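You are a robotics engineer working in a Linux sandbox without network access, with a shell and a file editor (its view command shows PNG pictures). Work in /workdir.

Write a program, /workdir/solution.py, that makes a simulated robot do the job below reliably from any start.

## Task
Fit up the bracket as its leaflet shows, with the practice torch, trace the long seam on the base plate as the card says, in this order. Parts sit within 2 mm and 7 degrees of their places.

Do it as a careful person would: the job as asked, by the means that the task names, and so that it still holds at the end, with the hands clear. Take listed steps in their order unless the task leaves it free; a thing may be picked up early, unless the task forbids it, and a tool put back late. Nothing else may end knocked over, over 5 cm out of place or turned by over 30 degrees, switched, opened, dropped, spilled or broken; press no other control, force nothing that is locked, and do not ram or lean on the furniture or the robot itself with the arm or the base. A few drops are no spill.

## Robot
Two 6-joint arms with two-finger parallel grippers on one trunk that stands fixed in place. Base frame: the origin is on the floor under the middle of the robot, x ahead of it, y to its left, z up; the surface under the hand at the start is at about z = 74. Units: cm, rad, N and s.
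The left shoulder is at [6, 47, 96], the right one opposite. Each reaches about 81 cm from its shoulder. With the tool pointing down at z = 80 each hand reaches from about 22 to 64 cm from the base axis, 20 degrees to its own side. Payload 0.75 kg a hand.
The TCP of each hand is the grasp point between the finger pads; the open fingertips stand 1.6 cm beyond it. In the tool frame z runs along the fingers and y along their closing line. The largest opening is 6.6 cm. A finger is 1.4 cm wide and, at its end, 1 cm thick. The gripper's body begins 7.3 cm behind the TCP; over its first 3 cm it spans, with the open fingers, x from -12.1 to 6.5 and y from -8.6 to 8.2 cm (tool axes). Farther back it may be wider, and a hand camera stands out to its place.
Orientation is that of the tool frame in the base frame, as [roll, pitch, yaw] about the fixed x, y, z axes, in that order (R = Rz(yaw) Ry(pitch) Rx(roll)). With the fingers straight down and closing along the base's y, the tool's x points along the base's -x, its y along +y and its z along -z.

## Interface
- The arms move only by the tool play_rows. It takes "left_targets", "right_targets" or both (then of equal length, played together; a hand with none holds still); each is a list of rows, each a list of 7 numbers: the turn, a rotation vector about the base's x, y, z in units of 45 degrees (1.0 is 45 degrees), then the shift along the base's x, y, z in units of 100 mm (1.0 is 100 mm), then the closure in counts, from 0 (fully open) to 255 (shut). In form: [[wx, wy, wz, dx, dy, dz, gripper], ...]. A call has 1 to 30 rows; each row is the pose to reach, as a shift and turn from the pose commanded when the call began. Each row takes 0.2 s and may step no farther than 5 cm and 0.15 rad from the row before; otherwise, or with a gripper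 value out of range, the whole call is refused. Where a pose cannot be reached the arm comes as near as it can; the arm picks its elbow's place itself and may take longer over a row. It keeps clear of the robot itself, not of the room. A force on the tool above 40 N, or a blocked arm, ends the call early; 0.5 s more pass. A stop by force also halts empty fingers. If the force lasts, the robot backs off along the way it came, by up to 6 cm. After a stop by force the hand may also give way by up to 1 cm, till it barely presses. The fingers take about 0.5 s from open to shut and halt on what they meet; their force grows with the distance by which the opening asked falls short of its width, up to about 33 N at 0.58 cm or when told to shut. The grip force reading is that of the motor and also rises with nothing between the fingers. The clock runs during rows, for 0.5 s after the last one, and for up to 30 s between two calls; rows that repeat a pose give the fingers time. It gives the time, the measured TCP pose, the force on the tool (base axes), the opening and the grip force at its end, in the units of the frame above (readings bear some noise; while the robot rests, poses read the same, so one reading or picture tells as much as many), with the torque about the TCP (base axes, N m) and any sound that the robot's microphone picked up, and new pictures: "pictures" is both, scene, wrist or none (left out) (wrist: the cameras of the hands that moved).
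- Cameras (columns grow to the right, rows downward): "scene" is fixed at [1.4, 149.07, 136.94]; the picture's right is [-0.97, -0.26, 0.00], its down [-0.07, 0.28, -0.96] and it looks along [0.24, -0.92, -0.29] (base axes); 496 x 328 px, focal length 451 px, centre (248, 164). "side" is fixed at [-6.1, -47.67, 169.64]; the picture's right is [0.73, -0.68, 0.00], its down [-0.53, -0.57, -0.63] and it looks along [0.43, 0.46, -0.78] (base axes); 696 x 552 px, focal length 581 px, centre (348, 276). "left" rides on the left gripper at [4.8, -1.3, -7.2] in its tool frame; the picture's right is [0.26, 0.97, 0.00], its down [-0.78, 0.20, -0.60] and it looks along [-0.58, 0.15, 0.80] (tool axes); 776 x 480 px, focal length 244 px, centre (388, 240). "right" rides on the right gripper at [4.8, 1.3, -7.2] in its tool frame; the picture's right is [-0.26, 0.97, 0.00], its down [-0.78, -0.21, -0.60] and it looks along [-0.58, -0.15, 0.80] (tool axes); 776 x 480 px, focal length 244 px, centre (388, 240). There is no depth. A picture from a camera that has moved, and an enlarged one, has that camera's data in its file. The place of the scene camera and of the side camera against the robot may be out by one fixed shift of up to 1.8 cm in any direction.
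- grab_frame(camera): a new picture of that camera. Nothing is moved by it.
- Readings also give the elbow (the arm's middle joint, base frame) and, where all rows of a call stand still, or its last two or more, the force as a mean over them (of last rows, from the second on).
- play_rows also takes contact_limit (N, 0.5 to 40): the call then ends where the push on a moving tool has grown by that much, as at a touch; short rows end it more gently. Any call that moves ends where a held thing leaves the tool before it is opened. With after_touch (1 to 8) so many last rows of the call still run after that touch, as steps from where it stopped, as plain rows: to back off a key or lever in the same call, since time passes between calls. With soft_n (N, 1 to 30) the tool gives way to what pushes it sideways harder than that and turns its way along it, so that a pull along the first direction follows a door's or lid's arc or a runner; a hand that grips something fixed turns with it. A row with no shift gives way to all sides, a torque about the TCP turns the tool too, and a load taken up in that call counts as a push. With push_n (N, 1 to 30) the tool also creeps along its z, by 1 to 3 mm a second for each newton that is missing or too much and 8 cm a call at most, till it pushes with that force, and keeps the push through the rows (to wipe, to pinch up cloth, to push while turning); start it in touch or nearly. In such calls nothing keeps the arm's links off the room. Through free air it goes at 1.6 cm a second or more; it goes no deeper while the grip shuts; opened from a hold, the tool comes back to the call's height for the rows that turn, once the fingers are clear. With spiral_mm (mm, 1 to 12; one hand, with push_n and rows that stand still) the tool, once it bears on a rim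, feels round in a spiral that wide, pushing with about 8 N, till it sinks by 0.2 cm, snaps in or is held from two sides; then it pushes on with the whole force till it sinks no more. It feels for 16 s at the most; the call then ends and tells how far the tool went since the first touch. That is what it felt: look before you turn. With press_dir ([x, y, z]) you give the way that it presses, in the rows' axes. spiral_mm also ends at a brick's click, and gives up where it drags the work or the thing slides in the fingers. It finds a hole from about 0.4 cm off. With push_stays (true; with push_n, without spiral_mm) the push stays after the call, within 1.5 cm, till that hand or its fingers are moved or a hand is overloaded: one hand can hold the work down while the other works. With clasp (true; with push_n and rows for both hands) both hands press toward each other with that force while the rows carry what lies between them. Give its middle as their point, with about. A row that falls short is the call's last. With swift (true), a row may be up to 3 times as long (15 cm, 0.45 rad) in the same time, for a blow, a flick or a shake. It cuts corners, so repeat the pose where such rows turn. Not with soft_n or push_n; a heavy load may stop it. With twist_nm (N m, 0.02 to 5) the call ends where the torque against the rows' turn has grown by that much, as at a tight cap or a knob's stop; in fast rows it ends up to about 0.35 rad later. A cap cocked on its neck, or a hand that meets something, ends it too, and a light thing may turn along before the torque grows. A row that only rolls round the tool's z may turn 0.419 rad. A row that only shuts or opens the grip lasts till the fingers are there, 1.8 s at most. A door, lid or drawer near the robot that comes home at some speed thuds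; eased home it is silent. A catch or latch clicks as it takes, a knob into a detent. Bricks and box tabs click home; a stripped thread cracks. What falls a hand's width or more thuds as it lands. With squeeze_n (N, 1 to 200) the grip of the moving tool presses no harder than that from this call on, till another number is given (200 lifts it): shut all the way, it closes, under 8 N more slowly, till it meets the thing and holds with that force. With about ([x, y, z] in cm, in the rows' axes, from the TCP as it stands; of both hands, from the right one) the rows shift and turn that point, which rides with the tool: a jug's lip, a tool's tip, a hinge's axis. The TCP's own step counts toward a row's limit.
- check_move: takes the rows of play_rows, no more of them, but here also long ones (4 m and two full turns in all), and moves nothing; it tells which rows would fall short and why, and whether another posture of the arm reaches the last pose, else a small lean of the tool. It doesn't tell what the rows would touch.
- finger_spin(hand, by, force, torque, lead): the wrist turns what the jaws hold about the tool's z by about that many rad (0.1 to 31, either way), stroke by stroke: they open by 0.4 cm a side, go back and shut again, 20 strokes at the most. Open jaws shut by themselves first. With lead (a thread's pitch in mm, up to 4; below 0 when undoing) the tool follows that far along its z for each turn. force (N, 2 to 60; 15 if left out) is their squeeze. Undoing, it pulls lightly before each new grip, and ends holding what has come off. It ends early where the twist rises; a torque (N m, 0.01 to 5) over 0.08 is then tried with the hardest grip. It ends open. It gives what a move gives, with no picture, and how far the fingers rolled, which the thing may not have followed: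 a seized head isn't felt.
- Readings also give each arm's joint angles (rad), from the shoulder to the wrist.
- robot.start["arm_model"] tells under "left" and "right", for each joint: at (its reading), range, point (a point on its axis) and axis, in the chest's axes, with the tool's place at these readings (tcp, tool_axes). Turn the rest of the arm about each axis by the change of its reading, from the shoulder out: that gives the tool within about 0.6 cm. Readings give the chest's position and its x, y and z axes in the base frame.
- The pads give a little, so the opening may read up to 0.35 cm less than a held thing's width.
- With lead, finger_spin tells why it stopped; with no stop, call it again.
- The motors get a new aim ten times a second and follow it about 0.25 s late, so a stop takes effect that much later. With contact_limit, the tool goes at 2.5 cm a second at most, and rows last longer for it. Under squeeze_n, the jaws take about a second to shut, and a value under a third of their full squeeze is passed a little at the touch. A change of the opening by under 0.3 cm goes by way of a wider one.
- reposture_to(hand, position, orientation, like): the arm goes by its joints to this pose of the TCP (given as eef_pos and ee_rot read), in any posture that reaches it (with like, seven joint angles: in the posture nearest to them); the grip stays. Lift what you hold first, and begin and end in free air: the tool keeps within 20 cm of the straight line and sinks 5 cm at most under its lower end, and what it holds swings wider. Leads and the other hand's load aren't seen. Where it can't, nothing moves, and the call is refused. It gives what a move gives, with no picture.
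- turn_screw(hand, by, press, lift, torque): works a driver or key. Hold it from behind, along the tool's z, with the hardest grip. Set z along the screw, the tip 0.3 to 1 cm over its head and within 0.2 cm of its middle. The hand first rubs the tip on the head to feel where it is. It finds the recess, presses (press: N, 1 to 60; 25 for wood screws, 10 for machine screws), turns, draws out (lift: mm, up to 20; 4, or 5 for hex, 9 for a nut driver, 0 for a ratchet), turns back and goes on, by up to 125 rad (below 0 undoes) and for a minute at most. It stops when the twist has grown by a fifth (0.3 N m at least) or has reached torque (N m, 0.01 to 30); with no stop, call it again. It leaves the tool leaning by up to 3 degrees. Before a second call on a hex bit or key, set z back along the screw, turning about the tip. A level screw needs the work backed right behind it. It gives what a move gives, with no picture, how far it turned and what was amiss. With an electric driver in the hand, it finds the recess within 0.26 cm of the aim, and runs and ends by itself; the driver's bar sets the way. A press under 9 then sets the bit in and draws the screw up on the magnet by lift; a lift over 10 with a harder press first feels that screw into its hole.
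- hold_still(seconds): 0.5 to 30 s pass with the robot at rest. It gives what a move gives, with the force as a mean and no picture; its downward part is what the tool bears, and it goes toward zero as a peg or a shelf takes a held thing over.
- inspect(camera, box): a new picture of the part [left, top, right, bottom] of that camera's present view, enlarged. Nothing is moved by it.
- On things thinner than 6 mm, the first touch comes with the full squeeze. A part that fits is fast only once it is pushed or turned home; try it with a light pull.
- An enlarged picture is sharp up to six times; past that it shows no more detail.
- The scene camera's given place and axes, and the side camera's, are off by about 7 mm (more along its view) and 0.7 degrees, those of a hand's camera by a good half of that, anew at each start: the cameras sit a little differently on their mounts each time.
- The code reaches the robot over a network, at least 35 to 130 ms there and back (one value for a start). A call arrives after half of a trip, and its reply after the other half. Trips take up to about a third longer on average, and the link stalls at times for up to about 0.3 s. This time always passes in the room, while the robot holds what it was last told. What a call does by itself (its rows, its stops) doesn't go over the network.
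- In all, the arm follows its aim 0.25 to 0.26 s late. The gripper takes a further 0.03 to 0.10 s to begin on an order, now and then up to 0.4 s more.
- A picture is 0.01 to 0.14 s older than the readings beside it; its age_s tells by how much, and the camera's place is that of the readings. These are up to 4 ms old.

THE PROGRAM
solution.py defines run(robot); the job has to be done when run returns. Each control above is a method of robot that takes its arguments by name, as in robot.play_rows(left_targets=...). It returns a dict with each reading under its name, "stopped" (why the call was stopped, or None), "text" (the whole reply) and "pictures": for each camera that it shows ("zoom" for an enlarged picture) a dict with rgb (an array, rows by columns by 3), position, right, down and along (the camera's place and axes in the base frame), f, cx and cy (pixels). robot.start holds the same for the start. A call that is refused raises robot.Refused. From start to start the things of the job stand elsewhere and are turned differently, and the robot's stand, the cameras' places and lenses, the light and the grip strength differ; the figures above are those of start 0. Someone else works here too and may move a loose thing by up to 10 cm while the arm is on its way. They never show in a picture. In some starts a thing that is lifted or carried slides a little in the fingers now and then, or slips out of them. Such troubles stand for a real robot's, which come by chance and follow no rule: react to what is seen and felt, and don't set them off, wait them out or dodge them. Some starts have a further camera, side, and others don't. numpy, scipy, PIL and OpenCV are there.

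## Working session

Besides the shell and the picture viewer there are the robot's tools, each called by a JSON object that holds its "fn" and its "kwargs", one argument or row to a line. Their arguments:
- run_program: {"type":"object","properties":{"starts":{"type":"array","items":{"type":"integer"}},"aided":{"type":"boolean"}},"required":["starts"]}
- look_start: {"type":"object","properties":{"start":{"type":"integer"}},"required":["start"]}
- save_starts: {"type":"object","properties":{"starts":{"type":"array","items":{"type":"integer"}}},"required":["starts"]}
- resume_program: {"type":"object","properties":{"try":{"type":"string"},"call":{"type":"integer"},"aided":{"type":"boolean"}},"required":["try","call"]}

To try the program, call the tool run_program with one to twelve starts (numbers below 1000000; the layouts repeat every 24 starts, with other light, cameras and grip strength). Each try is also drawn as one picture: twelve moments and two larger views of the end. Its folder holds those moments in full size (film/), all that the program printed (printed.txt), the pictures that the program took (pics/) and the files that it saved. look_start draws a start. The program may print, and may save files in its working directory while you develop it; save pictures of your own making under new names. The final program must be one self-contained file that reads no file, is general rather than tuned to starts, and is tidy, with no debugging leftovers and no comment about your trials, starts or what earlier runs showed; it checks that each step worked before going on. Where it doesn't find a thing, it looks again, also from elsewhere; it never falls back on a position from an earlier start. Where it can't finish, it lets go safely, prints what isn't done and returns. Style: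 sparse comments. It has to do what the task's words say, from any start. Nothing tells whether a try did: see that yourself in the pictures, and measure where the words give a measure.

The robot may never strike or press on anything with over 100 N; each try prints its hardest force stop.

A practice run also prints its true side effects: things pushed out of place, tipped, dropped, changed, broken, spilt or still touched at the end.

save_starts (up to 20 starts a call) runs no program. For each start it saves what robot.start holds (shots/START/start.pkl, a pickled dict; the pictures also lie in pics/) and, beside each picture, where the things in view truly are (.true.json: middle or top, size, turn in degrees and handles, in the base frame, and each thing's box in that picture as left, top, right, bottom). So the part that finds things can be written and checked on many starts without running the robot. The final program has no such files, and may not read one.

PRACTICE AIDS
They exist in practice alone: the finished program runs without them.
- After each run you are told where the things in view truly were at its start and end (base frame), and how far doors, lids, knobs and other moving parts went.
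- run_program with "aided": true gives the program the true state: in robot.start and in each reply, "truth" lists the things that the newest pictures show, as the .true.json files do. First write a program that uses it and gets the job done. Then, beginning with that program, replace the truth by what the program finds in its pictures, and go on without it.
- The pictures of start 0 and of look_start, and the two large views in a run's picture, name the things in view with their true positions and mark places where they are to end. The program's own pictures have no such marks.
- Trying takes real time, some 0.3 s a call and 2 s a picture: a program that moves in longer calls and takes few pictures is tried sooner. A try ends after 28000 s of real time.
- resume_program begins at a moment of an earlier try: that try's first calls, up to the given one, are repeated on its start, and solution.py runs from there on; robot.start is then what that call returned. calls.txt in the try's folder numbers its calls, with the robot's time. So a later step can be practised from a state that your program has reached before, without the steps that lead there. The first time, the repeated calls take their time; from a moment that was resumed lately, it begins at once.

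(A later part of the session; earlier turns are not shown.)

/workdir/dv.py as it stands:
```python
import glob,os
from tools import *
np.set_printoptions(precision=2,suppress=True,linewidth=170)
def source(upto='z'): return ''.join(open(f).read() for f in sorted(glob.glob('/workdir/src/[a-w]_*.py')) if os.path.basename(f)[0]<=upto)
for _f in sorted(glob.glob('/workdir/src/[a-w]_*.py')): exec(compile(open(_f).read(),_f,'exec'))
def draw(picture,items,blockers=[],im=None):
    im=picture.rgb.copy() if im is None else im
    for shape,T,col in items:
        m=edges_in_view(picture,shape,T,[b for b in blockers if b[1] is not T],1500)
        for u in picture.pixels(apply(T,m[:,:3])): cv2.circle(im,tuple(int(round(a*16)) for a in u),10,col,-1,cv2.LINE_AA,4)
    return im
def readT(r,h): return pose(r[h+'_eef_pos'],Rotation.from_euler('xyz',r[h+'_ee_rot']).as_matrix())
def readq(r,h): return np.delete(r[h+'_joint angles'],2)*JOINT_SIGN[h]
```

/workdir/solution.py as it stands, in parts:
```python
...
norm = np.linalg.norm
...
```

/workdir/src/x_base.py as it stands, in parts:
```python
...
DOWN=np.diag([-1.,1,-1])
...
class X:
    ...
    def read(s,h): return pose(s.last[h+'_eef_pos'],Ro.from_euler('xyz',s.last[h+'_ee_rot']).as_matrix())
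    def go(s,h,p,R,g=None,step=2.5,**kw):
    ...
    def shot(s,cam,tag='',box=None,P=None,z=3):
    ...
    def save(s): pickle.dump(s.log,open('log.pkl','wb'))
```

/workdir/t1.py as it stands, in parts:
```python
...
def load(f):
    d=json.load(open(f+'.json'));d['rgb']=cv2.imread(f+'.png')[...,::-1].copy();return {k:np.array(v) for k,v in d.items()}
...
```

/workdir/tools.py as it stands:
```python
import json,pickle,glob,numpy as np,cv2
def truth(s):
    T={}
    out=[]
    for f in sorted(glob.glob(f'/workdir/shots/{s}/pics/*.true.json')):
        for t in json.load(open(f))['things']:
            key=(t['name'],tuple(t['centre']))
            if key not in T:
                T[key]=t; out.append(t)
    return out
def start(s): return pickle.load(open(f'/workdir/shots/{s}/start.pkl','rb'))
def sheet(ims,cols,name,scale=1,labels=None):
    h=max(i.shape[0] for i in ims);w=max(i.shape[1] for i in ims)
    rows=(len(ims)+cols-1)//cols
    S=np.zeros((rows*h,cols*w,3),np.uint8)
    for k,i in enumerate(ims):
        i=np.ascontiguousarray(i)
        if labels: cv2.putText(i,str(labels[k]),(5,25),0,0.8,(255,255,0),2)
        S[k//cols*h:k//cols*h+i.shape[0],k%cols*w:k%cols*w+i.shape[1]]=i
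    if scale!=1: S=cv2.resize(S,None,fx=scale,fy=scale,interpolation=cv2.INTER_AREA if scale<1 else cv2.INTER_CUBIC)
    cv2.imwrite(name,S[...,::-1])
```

```bash
cd /workdir && cat t3.py t4.py t5.py dims.py; ls runs/ runs/007_start3 shots/0 shots/0/pics; cat shots/0/pics/*scene.true.json | head -120
```

```text
from dv import *
import sys
rng=np.random.default_rng(0)
OUT={}
for s,bp,by,jp in ((22,[41.7,11,74],-96,[52,-19,74]),(10,[43.4,9.7,74],-93,[52,-18,74])):
    L=pickle.load(open(f'runs/008_start{s}/log.pkl','rb'))
    b=Belief();st=start(s)
    b.put('jig',None,pose(jp,rot(EZ*rad(-90))),[1e-4,1e-4,.1],[1,1,1e-3])
    b.put('board',None,pose(bp,rot(EZ*rad(by))),[1e-4,1e-4,.005],[.03,.03,1e-3])
    for n in ON_BOARD: b.put(n,'board',ON_BOARD[n],0.005,0.03)
    for h in HANDS:
        b.put(h,None,np.eye(4),1,1);b.put(h+' camera',h,inv(readT(st,h))@Picture(h,st['pictures'][h]).given,0.005,0.35)
        for k in (-1,1): b.parent[h+str(k)]=h;b.local[h+str(k)]=pose([0,3.3*k,0])
    M0={h:b.local[h+' camera'].copy() for h in HANDS}
    for l in L:
        if l['tag'][0]=='f':
            h=l['cam'];sh,up=fit(b,Picture(h,l['pic']),{h+str(k):FINGERS[k][0] for k in (-1,1)},lambda s:[],rng);b.accept(*up)
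    for h in HANDS: X=inv(M0[h])@b.local[h+' camera'];print(h,np.degrees(rotvec(X[:3,:3])),M0[h][:3,:3]@X[:3,3])
    for rep in range(2):
      R=[]
      for l in L:
        if l['box'] is not None: continue
        h=l['cam'];p=Picture(h,l['pic']);Tr=readT(l['read'],h);Tr2=p.given@inv(M0[h])
        b.put(h,None,Tr,0.04,0.6)
        names=['jig','board','base','web','end','gusset']
        def blockers(step): return [(0,(FINGERS[k][1],b.relative(h+str(k),h+' camera',step)[0],0.12)) for k in (-1,1)]+[(m,(SHAPES[m],b.relative(m,h+' camera',step)[0],-0.02)) for m in names]
        sh,up=fit(b,p,{n:SHAPES[n] for n in names},blockers,rng);b.accept(*up)
        q=np.average([v[0] for v in sh.values()],weights=[v[1] for v in sh.values()])
        E=inv(Tr)@b.where(h);sd=np.sqrt(np.diag(b.P)[b.span[h]])
        R.append(dict(h=h,tag=l['tag'],q=readq(l['read'],h),Tr=Tr,T=b.where(h),share=q,cmd=l['cmd'][h],sd=sd,Tr2=Tr2))
        if rep and s==22 and l['tag']=='s': print(l['tag'],'%.2f'%q,Tr[:3,3],readq(l['read'],h),np.degrees(rotvec(E[:3,:3])),E[:3,3],gap(Tr,Tr2)[0].round(2))
    print(b.where('jig')[:3,3],np.degrees(rotvec(b.where('jig')[:3,:3])),np.round([r['share'] for r in R],2))
    OUT[s]=R
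pickle.dump(OUT,open('/tmp/cal.pkl','wb'))
from dv import *
OUT=pickle.load(open('/tmp/cal.pkl','rb'))
def torques(h,q):
    T,P,A=chain(h,q);g=np.array([0,0,-9.81])
    coms=[(1,(P[1]+P[2])/2,0.8),(2,(P[2]+P[3])/2,0.32),(3,(P[3]+P[4])/2,0.41),(4,(P[4]+P[5])/2,0.12),(5,apply(T,[-1.2,0,-9.5]),0.7)]
    return np.array([sum(A[j]@np.cross((c-P[j])/100,m*g) for k,c,m in coms if k>=j) for j in range(6)])
for s in OUT:
  for h in HANDS:
    R=[r for r in OUT[s] if r['h']==h and r['tag']!='s' and r['share']>.6]
    print(s,h)
    rows=[]
    for r in R:
        q=joints_near(h,r['Tr'],r['q']);e=joints_near(h,r['T'],q)-q;E=inv(r['Tr'])@r['T']
        rows.append(np.r_[torques(h,q),np.degrees(e),r['T'][:3,3]-r['Tr'][:3,3]])
    rows=np.array(rows)
    if (s,h) in ((22,'right'),(10,'left')): print(rows[np.argsort(rows[:,4])][:,1:])
    else: print(rows.mean(0)[6:],rows.std(0)[6:])
exec(open('t4.py').read().split('for s in OUT')[0])
def feats(h,r,use):
    q=joints_near(h,r['Tr'],r['q']);T,P,A=chain(h,q);tau=torques(h,q);R=T[:3,:3]
    J=np.r_[R.T@A.T,R.T@np.cross(A,T[:3,3]-P).T]
    F=[]
    if 'o' in use: F.append(J*0.015)
    if 'c' in use: F.append(J*(tau-[0,7,3.3,0,0,0])*[0,.002,.003,.02,.02,.02])
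    if 'p' in use: F.append((J*np.tanh(tau/0.05)*0.01)[:,3:])
    if 't' in use: F.append(np.diag([.04]*3+[.2]*3))
    if 'w' in use: F.append(np.kron(np.eye(2),R.T)*([.03]*3+[.3]*3))
    if 'r' in use:
        Ro=J.copy();Ro[3:]=0;F.append(Ro*0.02)
    return np.hstack(F)
sig=np.array([.002]*3+[.05]*3)
for use in ('o','t','w','ot','ow','or','otp','otc','otpc','orpc','owpc','otpcwr'):
    out=[]
    for s in OUT:
      for h in HANDS:
        R=[r for r in OUT[s] if r['h']==h and r['tag']!='s' and r['share']>.6]
        F=np.array([feats(h,r,use)/sig[:,None] for r in R]);E=[inv(r['Tr'])@r['T'] for r in R];y=np.array([np.r_[rotvec(e[:3,:3]),e[:3,3]]/sig for e in E])
        res=[]
        for k in range(len(R)):
            A=np.delete(F,k,0).reshape(-1,F.shape[2]);x=np.linalg.solve(A.T@A+np.eye(A.shape[1]),A.T@np.delete(y,k,0).ravel());res.append((y[k]-F[k]@x)*sig)
        res=np.array(res);out+=[np.degrees(np.median(norm(res[:,:3],axis=1))),np.median(norm(res[:,3:],axis=1))]
        if use=='otpc': print('   ',s,h,np.degrees(x[:6]*.015),x[6:12],x[12:15],x[15:]*([2.3]*3+[.2]*3))
    print(use,np.array(out))
"""refine numeric literals of a shape's source from fitted pictures"""
from dv import *
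import re,dv
from scipy.spatial import cKDTree
def refine(expr,src,lits,obs,iters=3,prior=0.3,win=0.25):
    """src: python source with the literals; expr builds shape (or list of shapes); obs: list of [picture,T,blockers,(k)]"""
    val=np.array([float(l) for l in lits])
    def build(v):
        m=dict(zip(lits,v));t=re.sub(r'(?<![\w.])\d+\.?\d*',lambda x:repr(float(m[x.group()])) if x.group() in m else x.group(),src)
        g=dict(vars(dv));exec(t,g);return eval(expr,g)
    v0=val.copy()
    for it in range(iters):
        S=build(val);D=[]
        feat=lambda m:np.c_[m[:,:3],abs(m[:,3:6])*2,(m[:,6:9]+m[:,9:12])*2]
        for k in range(len(val)):
            v=val.copy();v[k]+=0.02;m=build(v).marks;D.append((cKDTree(feat(m)),m))
        A=np.eye(len(val))/prior**2;bv=A@(v0-val);sh=[]
        for o in obs:
            p,T,bl=o[:3];m=edges_in_view(p,S,T,bl,600)
            if len(m)<30: continue
            uv,ac,dep,sl=project_edges(p,m,T);px=p.f/dep
            w0=np.maximum(win*px/(1+it)**1.3,1.2)
            pk,off=edge_peaks(p,m,uv,ac,1,int(w0.max()*2)+3)
            vt=pk*np.exp(-.5*(off/w0[:,None])**2);b=vt.argmax(1);r=np.arange(len(m));w=vt[r,b]/(0.4**2+(0.02*px)**2)*0.1;d=off[r,b];sh.append(vt.max(1).mean())
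            G=[]
            for tr,mm in D:
                dd=mm[tr.query(feat(m))[1],:3]-m[:,:3];dd-=m[:,3:6]*(dd*m[:,3:6]).sum(1)[:,None];dd[norm(dd,axis=1)>0.06]=0
                G.append((dd*sl[:,3:]).sum(1)/0.02)
            G=np.array(G).T
            Pi=np.linalg.inv(sl.T@(sl*w[:,None])+np.diag([1e4]*3+[25]*3));C=sl.T@(G*w[:,None]);e=sl.T@(w*d)
            A+=G.T@(G*w[:,None])-C.T@Pi@C;bv+=G.T@(w*d)-C.T@Pi@e
            o.append((Pi,C,e))
        dx=np.linalg.solve(A,bv);val=val+dx
        for o in obs:
            if len(o)>3: Pi,C,e=o.pop();o[1]=o[1]@nudge(Pi@(e-C@dx))
    print(expr,'share %.2f'%np.mean(sh),'; '.join(f'{l}->{v:.3f}({s*10:.2f})' for l,v,s in zip(lits,val,np.sqrt(np.diag(np.linalg.inv(A))))))
    return build(val)
runs/:
003_start6
004_start4
005_start4
006_start22
007_start3
008_start10
008_start22
009_start10
009_start22

runs/007_start3:
calls.txt
film
film.png
log.pkl
pics
printed.txt
solution.py

shots/0:
pics
start.pkl

shots/0/pics:
000_left.json
000_left.png
000_left.true.json
000_right.json
000_right.png
000_right.true.json
000_scene.json
000_scene.png
000_scene.true.json
000_side.json
000_side.png
000_side.true.json
{"time_s": 0.0, "things": [{"name": "base plate", "centre": [39.8, -9.4, 74.9], "size": [22.0, 5.8, 0.6], "yaw": -60.0, "tilt": 4, "foot_top_z": [74.0, 75.7], "box": [244, 181, 275, 205]}, {"name": "web plate", "centre": [53.7, 16.4, 77.9], "size": [14.4, 0.5, 6.6], "yaw": -88.0, "tilt": 0, "foot_top_z": [74.6, 81.2], "box": [192, 190, 208, 223]}, {"name": "small gusset", "centre": [43.1, 19.2, 77.5], "size": [3.7, 0.5, 5.7], "yaw": 2.0, "tilt": 0, "foot_top_z": [74.6, 80.4], "box": [222, 205, 234, 221]}, {"name": "end plate", "centre": [43.8, 12.8, 78.2], "size": [5.2, 0.5, 7.2], "yaw": 2.0, "tilt": 0, "foot_top_z": [74.6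, 81.8], "box": [224, 194, 239, 214]}, {"name": "red lock pin", "centre": [27.9, 25.5, 77.4], "size": [1.8, 1.8, 4.4], "yaw": 150.0, "tilt": 0, "foot_top_z": [75.2, 79.6], "box": [266, 220, 272, 235]}, {"name": "red lock pin", "centre": [62.2, 21.7, 76.2], "size": [1.8, 1.8, 4.4], "yaw": 34.0, "tilt": 0, "foot_top_z": [74.0, 78.4], "box": [168, 208, 174, 221]}, {"name": "practice torch", "centre": [46.5, -37.8, 76.4], "size": [3.0, 26.1, 8.9], "yaw": -48.0, "tilt": 99, "foot_top_z": [72.1, 80.7], "handles": [[49.2, -33.8, 76.7]], "box": [243, 160, 275, 172]}, {"name": "cream parts board", "centre": [41.7, 15.9, 75.7], "size": [24.0, 29.0, 3.4], "yaw": -88.0, "tilt": 0, "foot_top_z": [74.0, 77.4], "box": [181, 199, 284, 241]}, {"name": "torch run card", "centre": [69.4, -32.9, 87.3], "size": [30.0, 19.3, 26.5], "yaw": -98.0, "tilt": 0, "foot_top_z": [74.0, 100.5], "box": [176, 105, 240, 183]}]}
```

View /workdir/start0/pics/000_side.png

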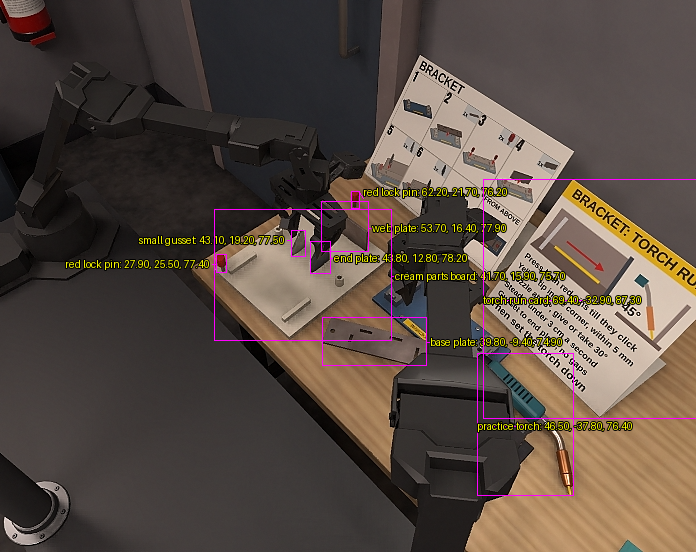

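View /workdir/start0/pics/000_scene.png

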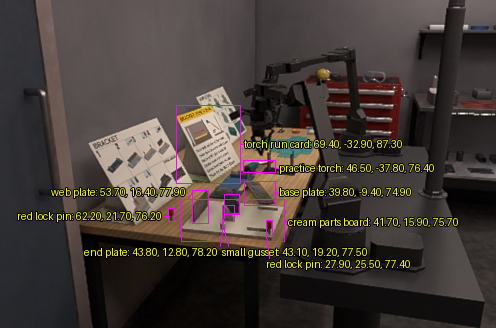

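```bash
cd /workdir && cat > /tmp/l.py <<'E'
import sys;sys.path.insert(0,'/workdir')
from tools import *
ab={'base plate':'B','web plate':'W','small gusset':'G','end plate':'E','red lock pin':'p','practice torch':'T','cream parts board':'bd','torch run card':'card'}
for s in range(24):
    o=[]
    for t in truth(s):
        n=ab.get(t['name'],t['name'][:9])
        if n in('G','E','W'):continue
        c=t['centre']
        if n=='T':c=t['handles'][0]
        o.append(f"{n}({c[0]:.0f},{c[1]:.0f},{c[2]:.1f} y{t['yaw']:.0f}"+(f" t{t['tilt']}" if t['tilt'] else '')+')')
    print(s,' '.join(o))
E
python3 /tmp/l.py; cat runs/009_start10/printed.txt | tail -30; cat runs/009_start10/calls.txt | head
```

```text
0 B(40,-9,74.9 y-60 t4) p(28,26,77.4 y150) p(62,22,76.2 y34) T(49,-34,76.7 y-48 t99) bd(42,16,75.7 y-88) card(69,-33,87.3 y-98)
1 B(42,4,76.7 y-86) p(47,-12,76.2 y-128) p(44,-36,76.2 y137) T(39,-31,75.5 y-81 t90) card(71,-44,87.3 y-106) bd(52,5,75.7 y-86)
2 B(33,23,76.7 y-90) p(49,7,74.9 y0 t90) p(59,-11,76.2 y36) T(45,-13,78.0 y72 t10) bd(42,23,75.7 y-90) leaflet(78,13,87.3 y-91)
1 2.5 s play_rows
2 3.9 s reposture_to
3 5.4 s play_rows
4 6.6 s play_rows
5 8.7 s hold_still
6 10.6 s play_rows
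7 11.8 s play_rows
8 13.9 s hold_still
9 15.2 s play_rows
10 17.0 s play_rowsTraceback (most recent call last):
  File "/tmp/l.py", line 11, in <module>
    o.append(f"{n}({c[0]:.0f},{c[1]:.0f},{c[2]:.1f} y{t['yaw']:.0f}"+(f" t{t['tilt']}" if t['tilt'] else '')+')')
                                                      ~^^^^^^^
KeyError: 'yaw'
```

```bash
cd /workdir && python3 -c "
from tools import *
ims=[cv2.resize(start(s)['pictures']['side']['rgb'],(520,412),interpolation=cv2.INTER_AREA) for s in range(12)]
sheet(ims,4,'/tmp/a.png',labels=list(range(12)))
ims=[cv2.resize(start(s)['pictures']['side']['rgb'],(520,412),interpolation=cv2.INTER_AREA) for s in range(12,24)]
sheet(ims,4,'/tmp/b.png',labels=list(range(12,24)))
"
```

```text
(no output)
```

View /tmp/a.png

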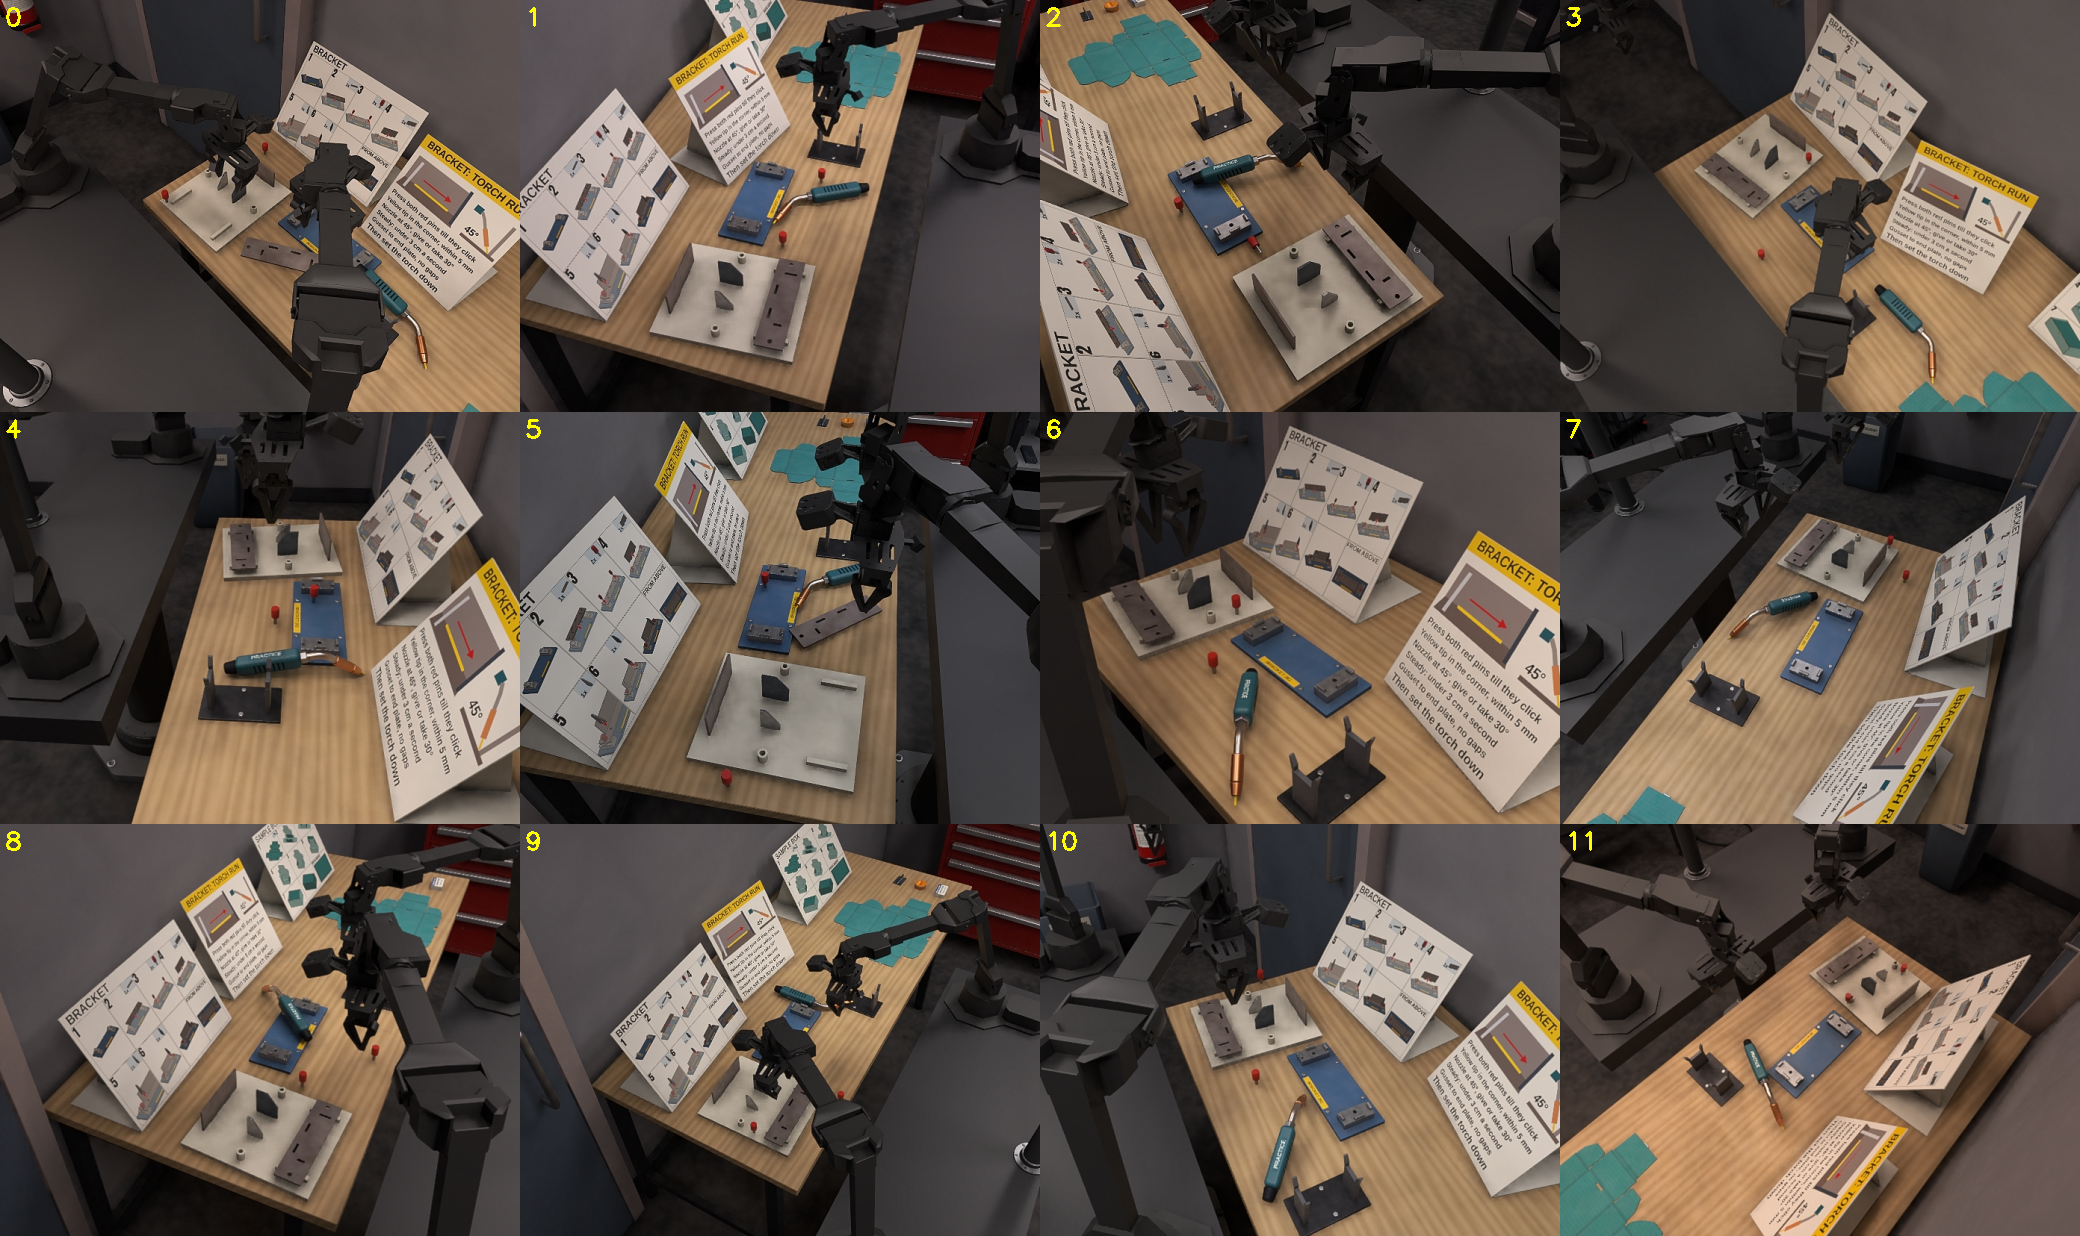

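View /tmp/b.png

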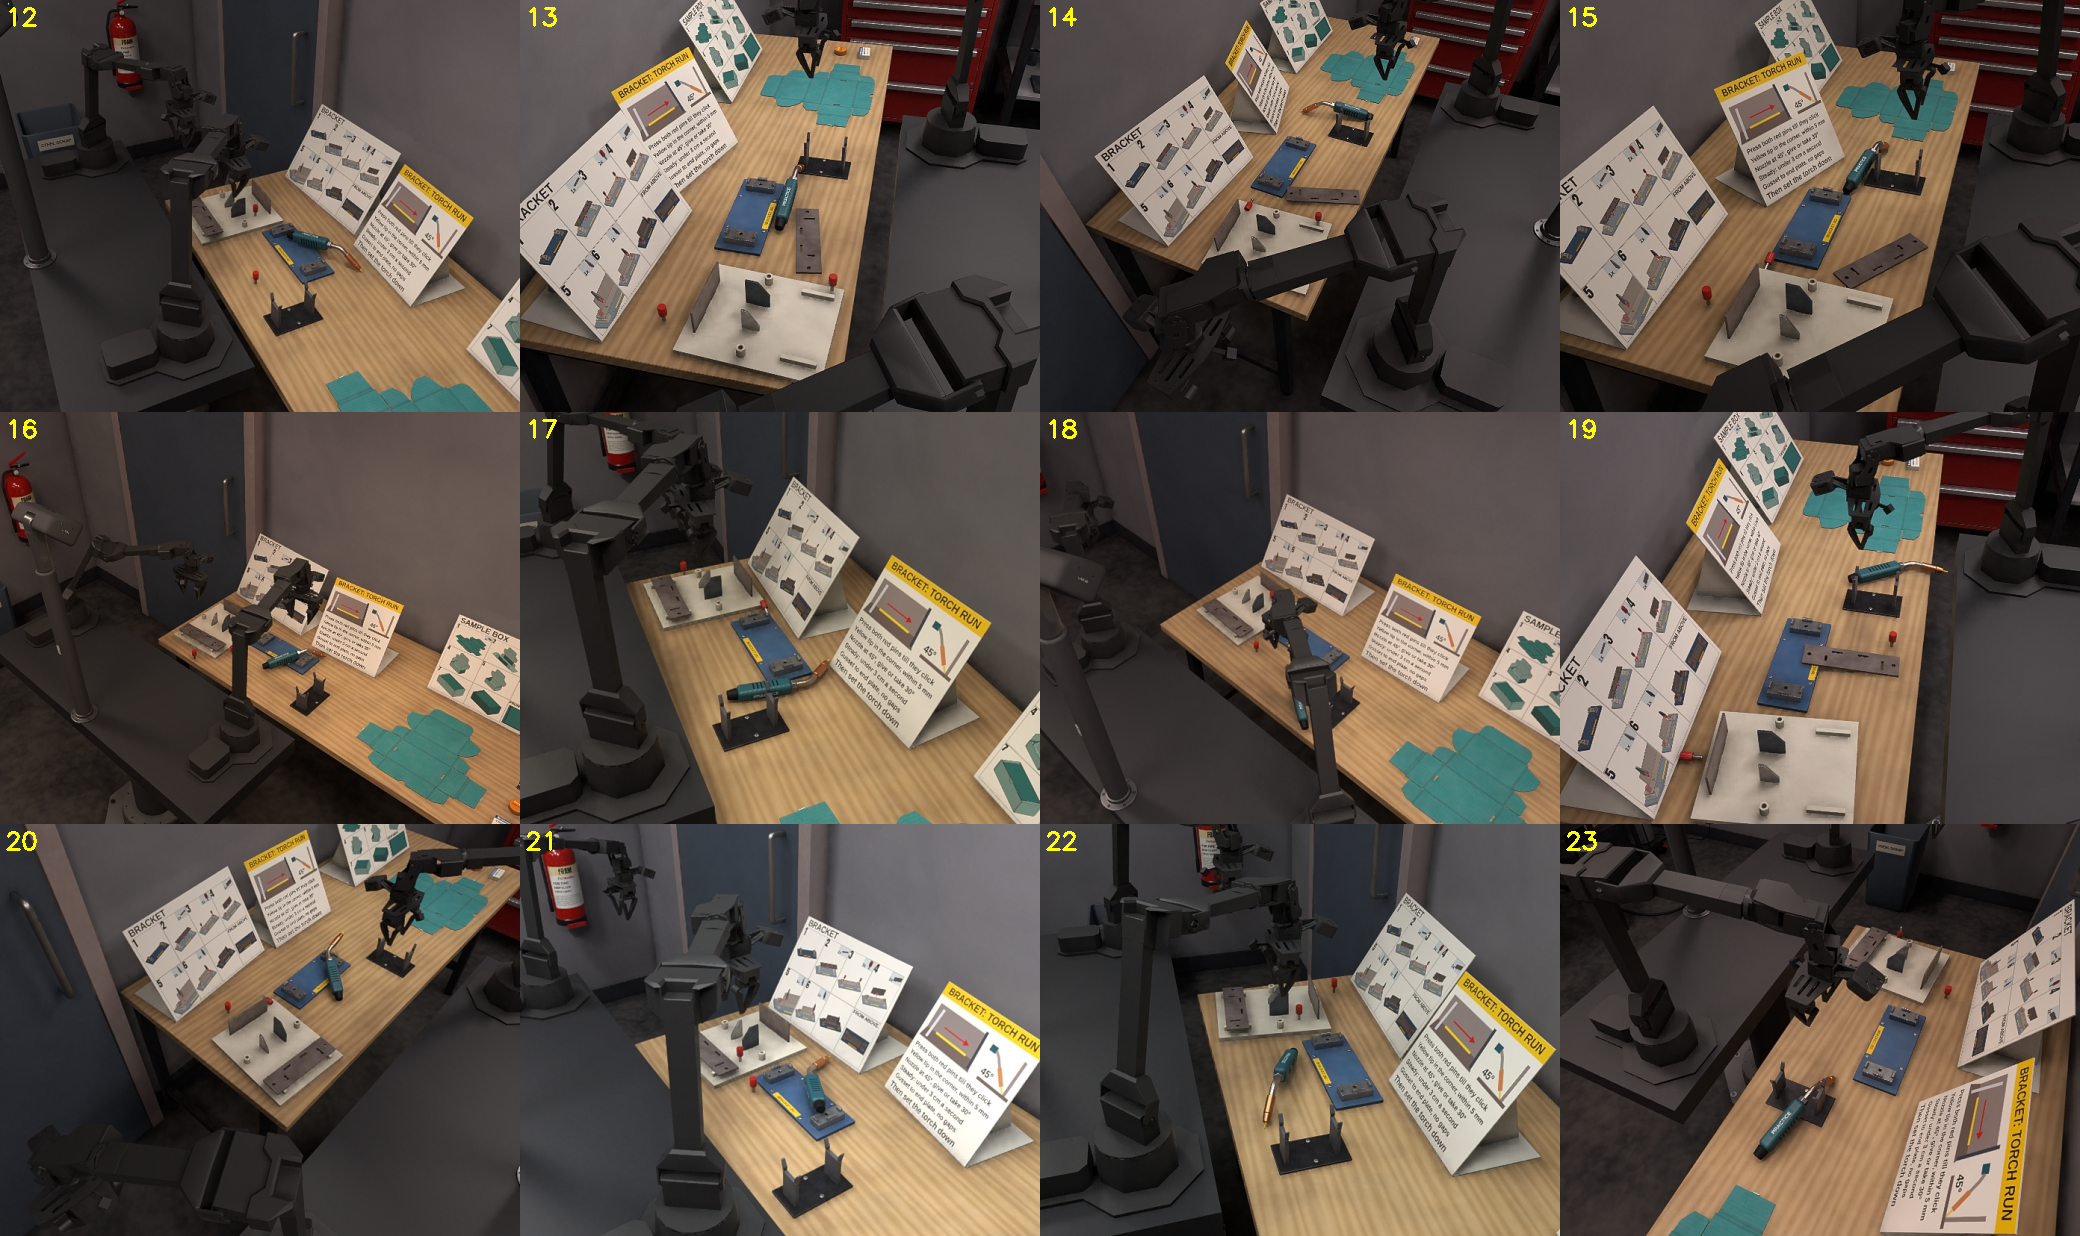

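```bash
cd /workdir && sed -i "s/t\['yaw'\]:.0f/t.get('yaw',999):.0f/; s/if t\['tilt'\]/if t.get('tilt')/" /tmp/l.py && python3 /tmp/l.py; grep -h -o '"name": "[^"]*"' shots/*/pics/*.true.json | sort | uniq -c
```

```text
0 B(40,-9,74.9 y-60 t4) p(28,26,77.4 y150) p(62,22,76.2 y34) T(49,-34,76.7 y-48 t99) bd(42,16,75.7 y-88) card(69,-33,87.3 y-98)
1 B(42,4,76.7 y-86) p(47,-12,76.2 y-128) p(44,-36,76.2 y137) T(39,-31,75.5 y-81 t90) card(71,-44,87.3 y-106) bd(52,5,75.7 y-86)
2 B(33,23,76.7 y-90) p(49,7,74.9 y0 t90) p(59,-11,76.2 y36) T(45,-13,78.0 y72 t10) bd(42,23,75.7 y-90) leaflet(78,13,87.3 y-91)
3 B(36,23,76.7 y-81) p(56,15,77.4 y-164) p(27,-1,76.2 y-39) T(45,-35,75.5 y-165 t90) card(69,-27,87.3 y-73) teal mail(34,-53,74.1 y999) teal mail(34,-56,74.1 y999)
4 B(32,2,76.7 y-82) p(51,-19,77.2 y140) p(42,-25,76.2 y131) T(42,-40,77.2 y-88 t13) bd(42,4,75.7 y-82) leaflet(73,-3,87.3 y-89) card(71,-53,87.3 y-90)
5 B(37,-12,74.8 y-137 t3) p(52,29,76.2 y76) p(55,-19,77.2 y72) T(36,-27,75.6 y121 t94) bd(45,14,75.7 y-92)
6 B(37,12,76.7 y-99) p(52,-0,77.4 y81) p(39,-11,76.2 y-171) T(37,-23,77.2 y138 t13) bd(46,11,75.7 y-99)
7 B(33,17,76.7 y-96) p(64,15,76.2 y-144) p(55,26,77.4 y143) T(38,-8,77.2 y147 t13) bd(42,16,75.7 y-96)
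8 B(34,13,76.7 y-93) p(42,-3,76.2 y116) p(30,-19,76.2 y47) T(52,-22,78.0 y-130 t10) bd(44,12,75.7 y-93)
9 B(41,13,76.7 y-89) p(47,23,77.4 y-65) p(31,1,76.2 y-108) T(61,-30,75.5 y-91 t90) bd(50,13,75.7 y-89)
10 B(34,10,76.7 y-93) p(52,26,76.2 y-128) p(36,-10,76.2 y58) T(33,-32,77.2 y-41 t13) bd(43,10,75.7 y-93)
11 B(38,11,76.7 y-95) p(48,-1,77.6 y-26 t4) p(53,18,77.4 y-170) T(44,-33,77.2 y-112 t13) bd(48,10,75.7 y-95) leaflet(76,3,87.3 y-85)
12 B(31,9,76.7 y-90) p(48,3,77.4 y5) p(34,-26,76.2 y60) T(56,-20,78.0 y-152 t10) bd(41,9,75.7 y-90)
13 B(36,-13,74.3 y-79) p(28,2,77.4 y180) p(61,17,76.2 y123) T(43,-23,77.4 y178 t14) card(77,-39,87.3 y-108)
14 B(40,4,74.8 y23 t3) p(58,17,76.1 y-175 t90) p(37,15,77.4 y136) T(47,-38,77.2 y-76 t13)
15 B(34,-3,74.3 y54) p(64,20,76.2 y-114) p(56,6,75.2 y114 t67) T(46,-32,77.2 y169 t13) card(68,-30,87.3 y-113)
16 B(40,7,76.7 y-88) p(42,-8,76.2 y-79) p(30,1,76.2 y-142) T(51,-28,77.3 y-122 t13) bd(49,7,75.7 y-88) card(77,-44,87.3 y-89)
17 B(29,16,76.7 y-90) p(52,2,75.3 y163 t64) p(37,29,76.2 y-9) T(40,-29,75.5 y-113 t90) bd(39,16,75.7 y-90) leaflet(65,7,87.3 y-93)
18 B(46,35,76.7 y-94) p(64,31,77.4 y-93) p(43,17,76.2 y-46) T(35,-9,77.2 y-34 t13)
19 B(39,-17,74.9 y-176 t3) p(66,15,74.9 y-83 t90) p(31,-24,76.2 y176) T(37,-50,75.5 y143 t90) card(75,-42,87.3 y-84) teal mail(39,-63,74.1 y999) teal mail(39,-66,74.1 y999)
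20 B(37,6,76.7 y-96) p(60,-6,76.1 y84 t90) p(66,5,76.2 y161) T(51,-27,77.0 y109 t96) bd(47,6,75.7 y-96)
21 B(36,9,76.7 y-88) p(39,-10,76.2 y163) p(42,2,77.4 y18) T(49,-20,77.3 y63 t90) bd(45,9,75.7 y-88)
22 B(32,12,76.7 y-96) p(48,4,77.4 y18) p(62,18,76.2 y-176) T(39,-18,77.2 y152 t13) bd(42,11,75.7 y-96) card(71,-41,87.3 y-90)
23 B(32,13,76.7 y-95) p(60,5,76.2 y-180) p(40,26,76.2 y-38 t180) T(38,-51,77.2 y-15 t13) card(73,-47,87.3 y-89) teal mail(39,-68,74.1 y999) teal mail(39,-72,74.1 y999)
     96 "name": "base plate"
     68 "name": "cream parts board"
     96 "name": "end plate"
     16 "name": "leaflet"
     96 "name": "practice torch"
    192 "name": "red lock pin"
     96 "name": "small gusset"
     12 "name": "teal mailer left inner wall"
     12 "name": "teal mailer left wall top"
     40 "name": "torch run card"
     96 "name": "web plate"
```

```bash
cd /workdir && cat > /tmp/e.py <<'E'
def axes(along,xdir):
    z=np.array(along,float);z/=np.linalg.norm(z);x=np.array(xdir,float);x-=z*(x@z);x/=np.linalg.norm(x)
    return np.stack([x,np.cross(z,x),z],1)
def run(robot):
    x=X(robot)
    x.go('left',[30,22,105],DOWN);x.go('right',[30,-22,105],DOWN)
    for fl,fr,ths in ((1,1,(120,90,70,50)),(1,-1,(120,90,70)),(-1,-1,(130,100))):
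      for th in ths:
        a=np.radians(th/2)
        RL=axes([0,-np.sin(a),-np.cos(a)],[0,-fl,0]);RR=axes([0,np.sin(a),-np.cos(a)],[0,fr,0])
        x.go('right',[36,-18,98],x.cmd['right'][:3,:3]);x.go('left',[36,14,98],x.cmd['left'][:3,:3])
        if th==ths[0]:
            x.go('right',[36,-18,98],DOWN);x.go('left',[36,14,98],DOWN)
        x.go('right',[36,-18,98],RR,g=180);x.go('left',[36,14,98],RL,g=255);x.go('left',[36,0,98],RL)
        rows=[[0,0,0,0,k*0.06,0,180] for k in range(1,31)]
        r=robot.check_move(right_targets=rows)
        print(fl,fr,th,'CHECK',r['text'][:420])
        x.go('right',[36,-2,98],RR,step=0.6,contact_limit=12)
        print('  got',x.last['right_eef_pos'],x.last['left_eef_pos'],x.last['right_contact_force'],x.last['left_contact_force'],x.last['text'][:300].split('clock')[0])
        x.shot('side',f'{fl},{fr},{th}');x.shot('side',P=[36,-1,104],z=3);x.shot('right');x.shot('left')
        x.last=robot.reposture_to(hand='right',position=[36,-18,98],orientation=list(Ro.from_matrix(RR).as_euler('xyz'))) if 0 else x.last
        if x.last['stopped']: x.cmd['right']=x.read('right')
    x.save()
E
cat src/x_base.py /tmp/e.py > solution.py
```

```text
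(no output)
```

{"fn": "run_program", "kwargs": {
  "starts": [4]
}}

```text
start 4: the program ran to its end; ended at 208 s after 107 calls; force stops 0; side effects: none; picture: runs/010_start4/film.png
truly, at the start (base frame, cm): base plate middle [32.5, 2.2, 76.7], turned -82.0 degrees; web plate middle [53.8, 5.3, 77.9], turned -82.0 degrees; small gusset middle [43.0, 7.0, 77.5], turned 8.0 degrees; end plate middle [44.3, 0.7, 78.2], turned 8.0 degrees; red lock pin middle [50.7, -18.6, 77.2], turned 140.0 degrees; red lock pin middle [42.4, -25.3, 76.2], turned 131.0 degrees; practice torch middle [46.8, -39.9, 75.5], turned -88.0 degrees; cream parts board middle [41.9, 3.6, 75.7], turned -82.0 degrees; leaflet middle [73.2, -3.4, 87.3], turned -89.0 degrees; torch run card middle [71.2, -53.4, 87.3], turned -90.0 degrees
truly, at the end (base frame, cm): base plate middle [32.5, 2.2, 76.7], turned -82.0 degrees; web plate middle [53.8, 5.3, 77.9], turned -82.0 degrees; small gusset middle [43.0, 7.0, 77.5], turned 8.0 degrees; end plate middle [44.3, 0.7, 78.2], turned 8.0 degrees; red lock pin middle [50.7, -18.6, 77.2], turned 140.0 degrees; red lock pin middle [42.4, -25.3, 76.2], turned 131.0 degrees; practice torch middle [46.8, -39.9, 75.5], turned -88.0 degrees; cream parts board middle [41.9, 3.6, 75.7], turned -82.0 degrees; leaflet middle [73.2, -3.4, 87.3], turned -89.0 degrees
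1 1 120 CHECK every row is in reach
  got [35.68, -2.39, 97.91] [35.93, 0.1, 98.71] [-1.9, -3.0, 0.1] [-1.1, 1.1, 0.4] 
1 1 90 CHECK every row is in reach
  got [35.69, -2.45, 97.88] [35.82, 0.17, 98.65] [-3.1, -3.7, -0.4] [-1.7, 1.4, 0.4] 
1 1 70 CHECK every row is in reach
  got [35.77, -2.41, 97.91] [35.91, 0.11, 98.6] [-4.2, -3.6, -1.8] [-1.6, 2.0, -0.5] 
1 1 50 CHECK every row is in reach
  got [36.5, -2.92, 97.84] [36.43, 0.49, 98.67] [-2.6, -11.5, -2.2] [-1.5, 7.7, 0.8] 
1 -1 120 CHECK every row is in reach
  got [35.74, -2.39, 97.91] [35.9, 0.11, 98.7] [-2.6, -3.6, 0.9] [-0.8, 2.3, 0.5] 
1 -1 90 CHECK every row is in reach
  got [35.67, -2.44, 97.84] [35.87, 0.21, 98.61] [-2.0, -4.1, -0.4] [-0.7, 1.6, -0.5] 
1 -1 70 CHECK every row is in reach
  got [35.86, -2.4, 97.92] [36.01, 0.15, 98.65] [-3.5, -3.4, -1.1] [-2.1, 2.2, -0.3] 
-1 -1 130 CHECK every row is in reach
  got [35.66, -2.35, 97.94] [35.89, 0.15, 98.64] [-2.1, -3.0, -0.2] [-1.7, 1.4, -0.2] 
-1 -1 100 CHECK every row is in reach
  got [35.64, -2.47, 97.91] [35.9, 0.11, 98.6] [-2.6, -3.0, -0.3] [-2.2, 2.7, 0.3]
```

```bash
cd /workdir && python3 -c "
from tools import *
L=pickle.load(open('runs/010_start4/log.pkl','rb'))
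ims=[l['pic']['rgb'] for l in L if l['cam']=='side' and l['box'] is not None]
sheet(ims,3,'/tmp/a.png')
ims=[l['pic']['rgb'] for l in L if l['cam']=='right']
sheet(ims,3,'/tmp/b.png',0.8)
"
```

```text
(no output)
```

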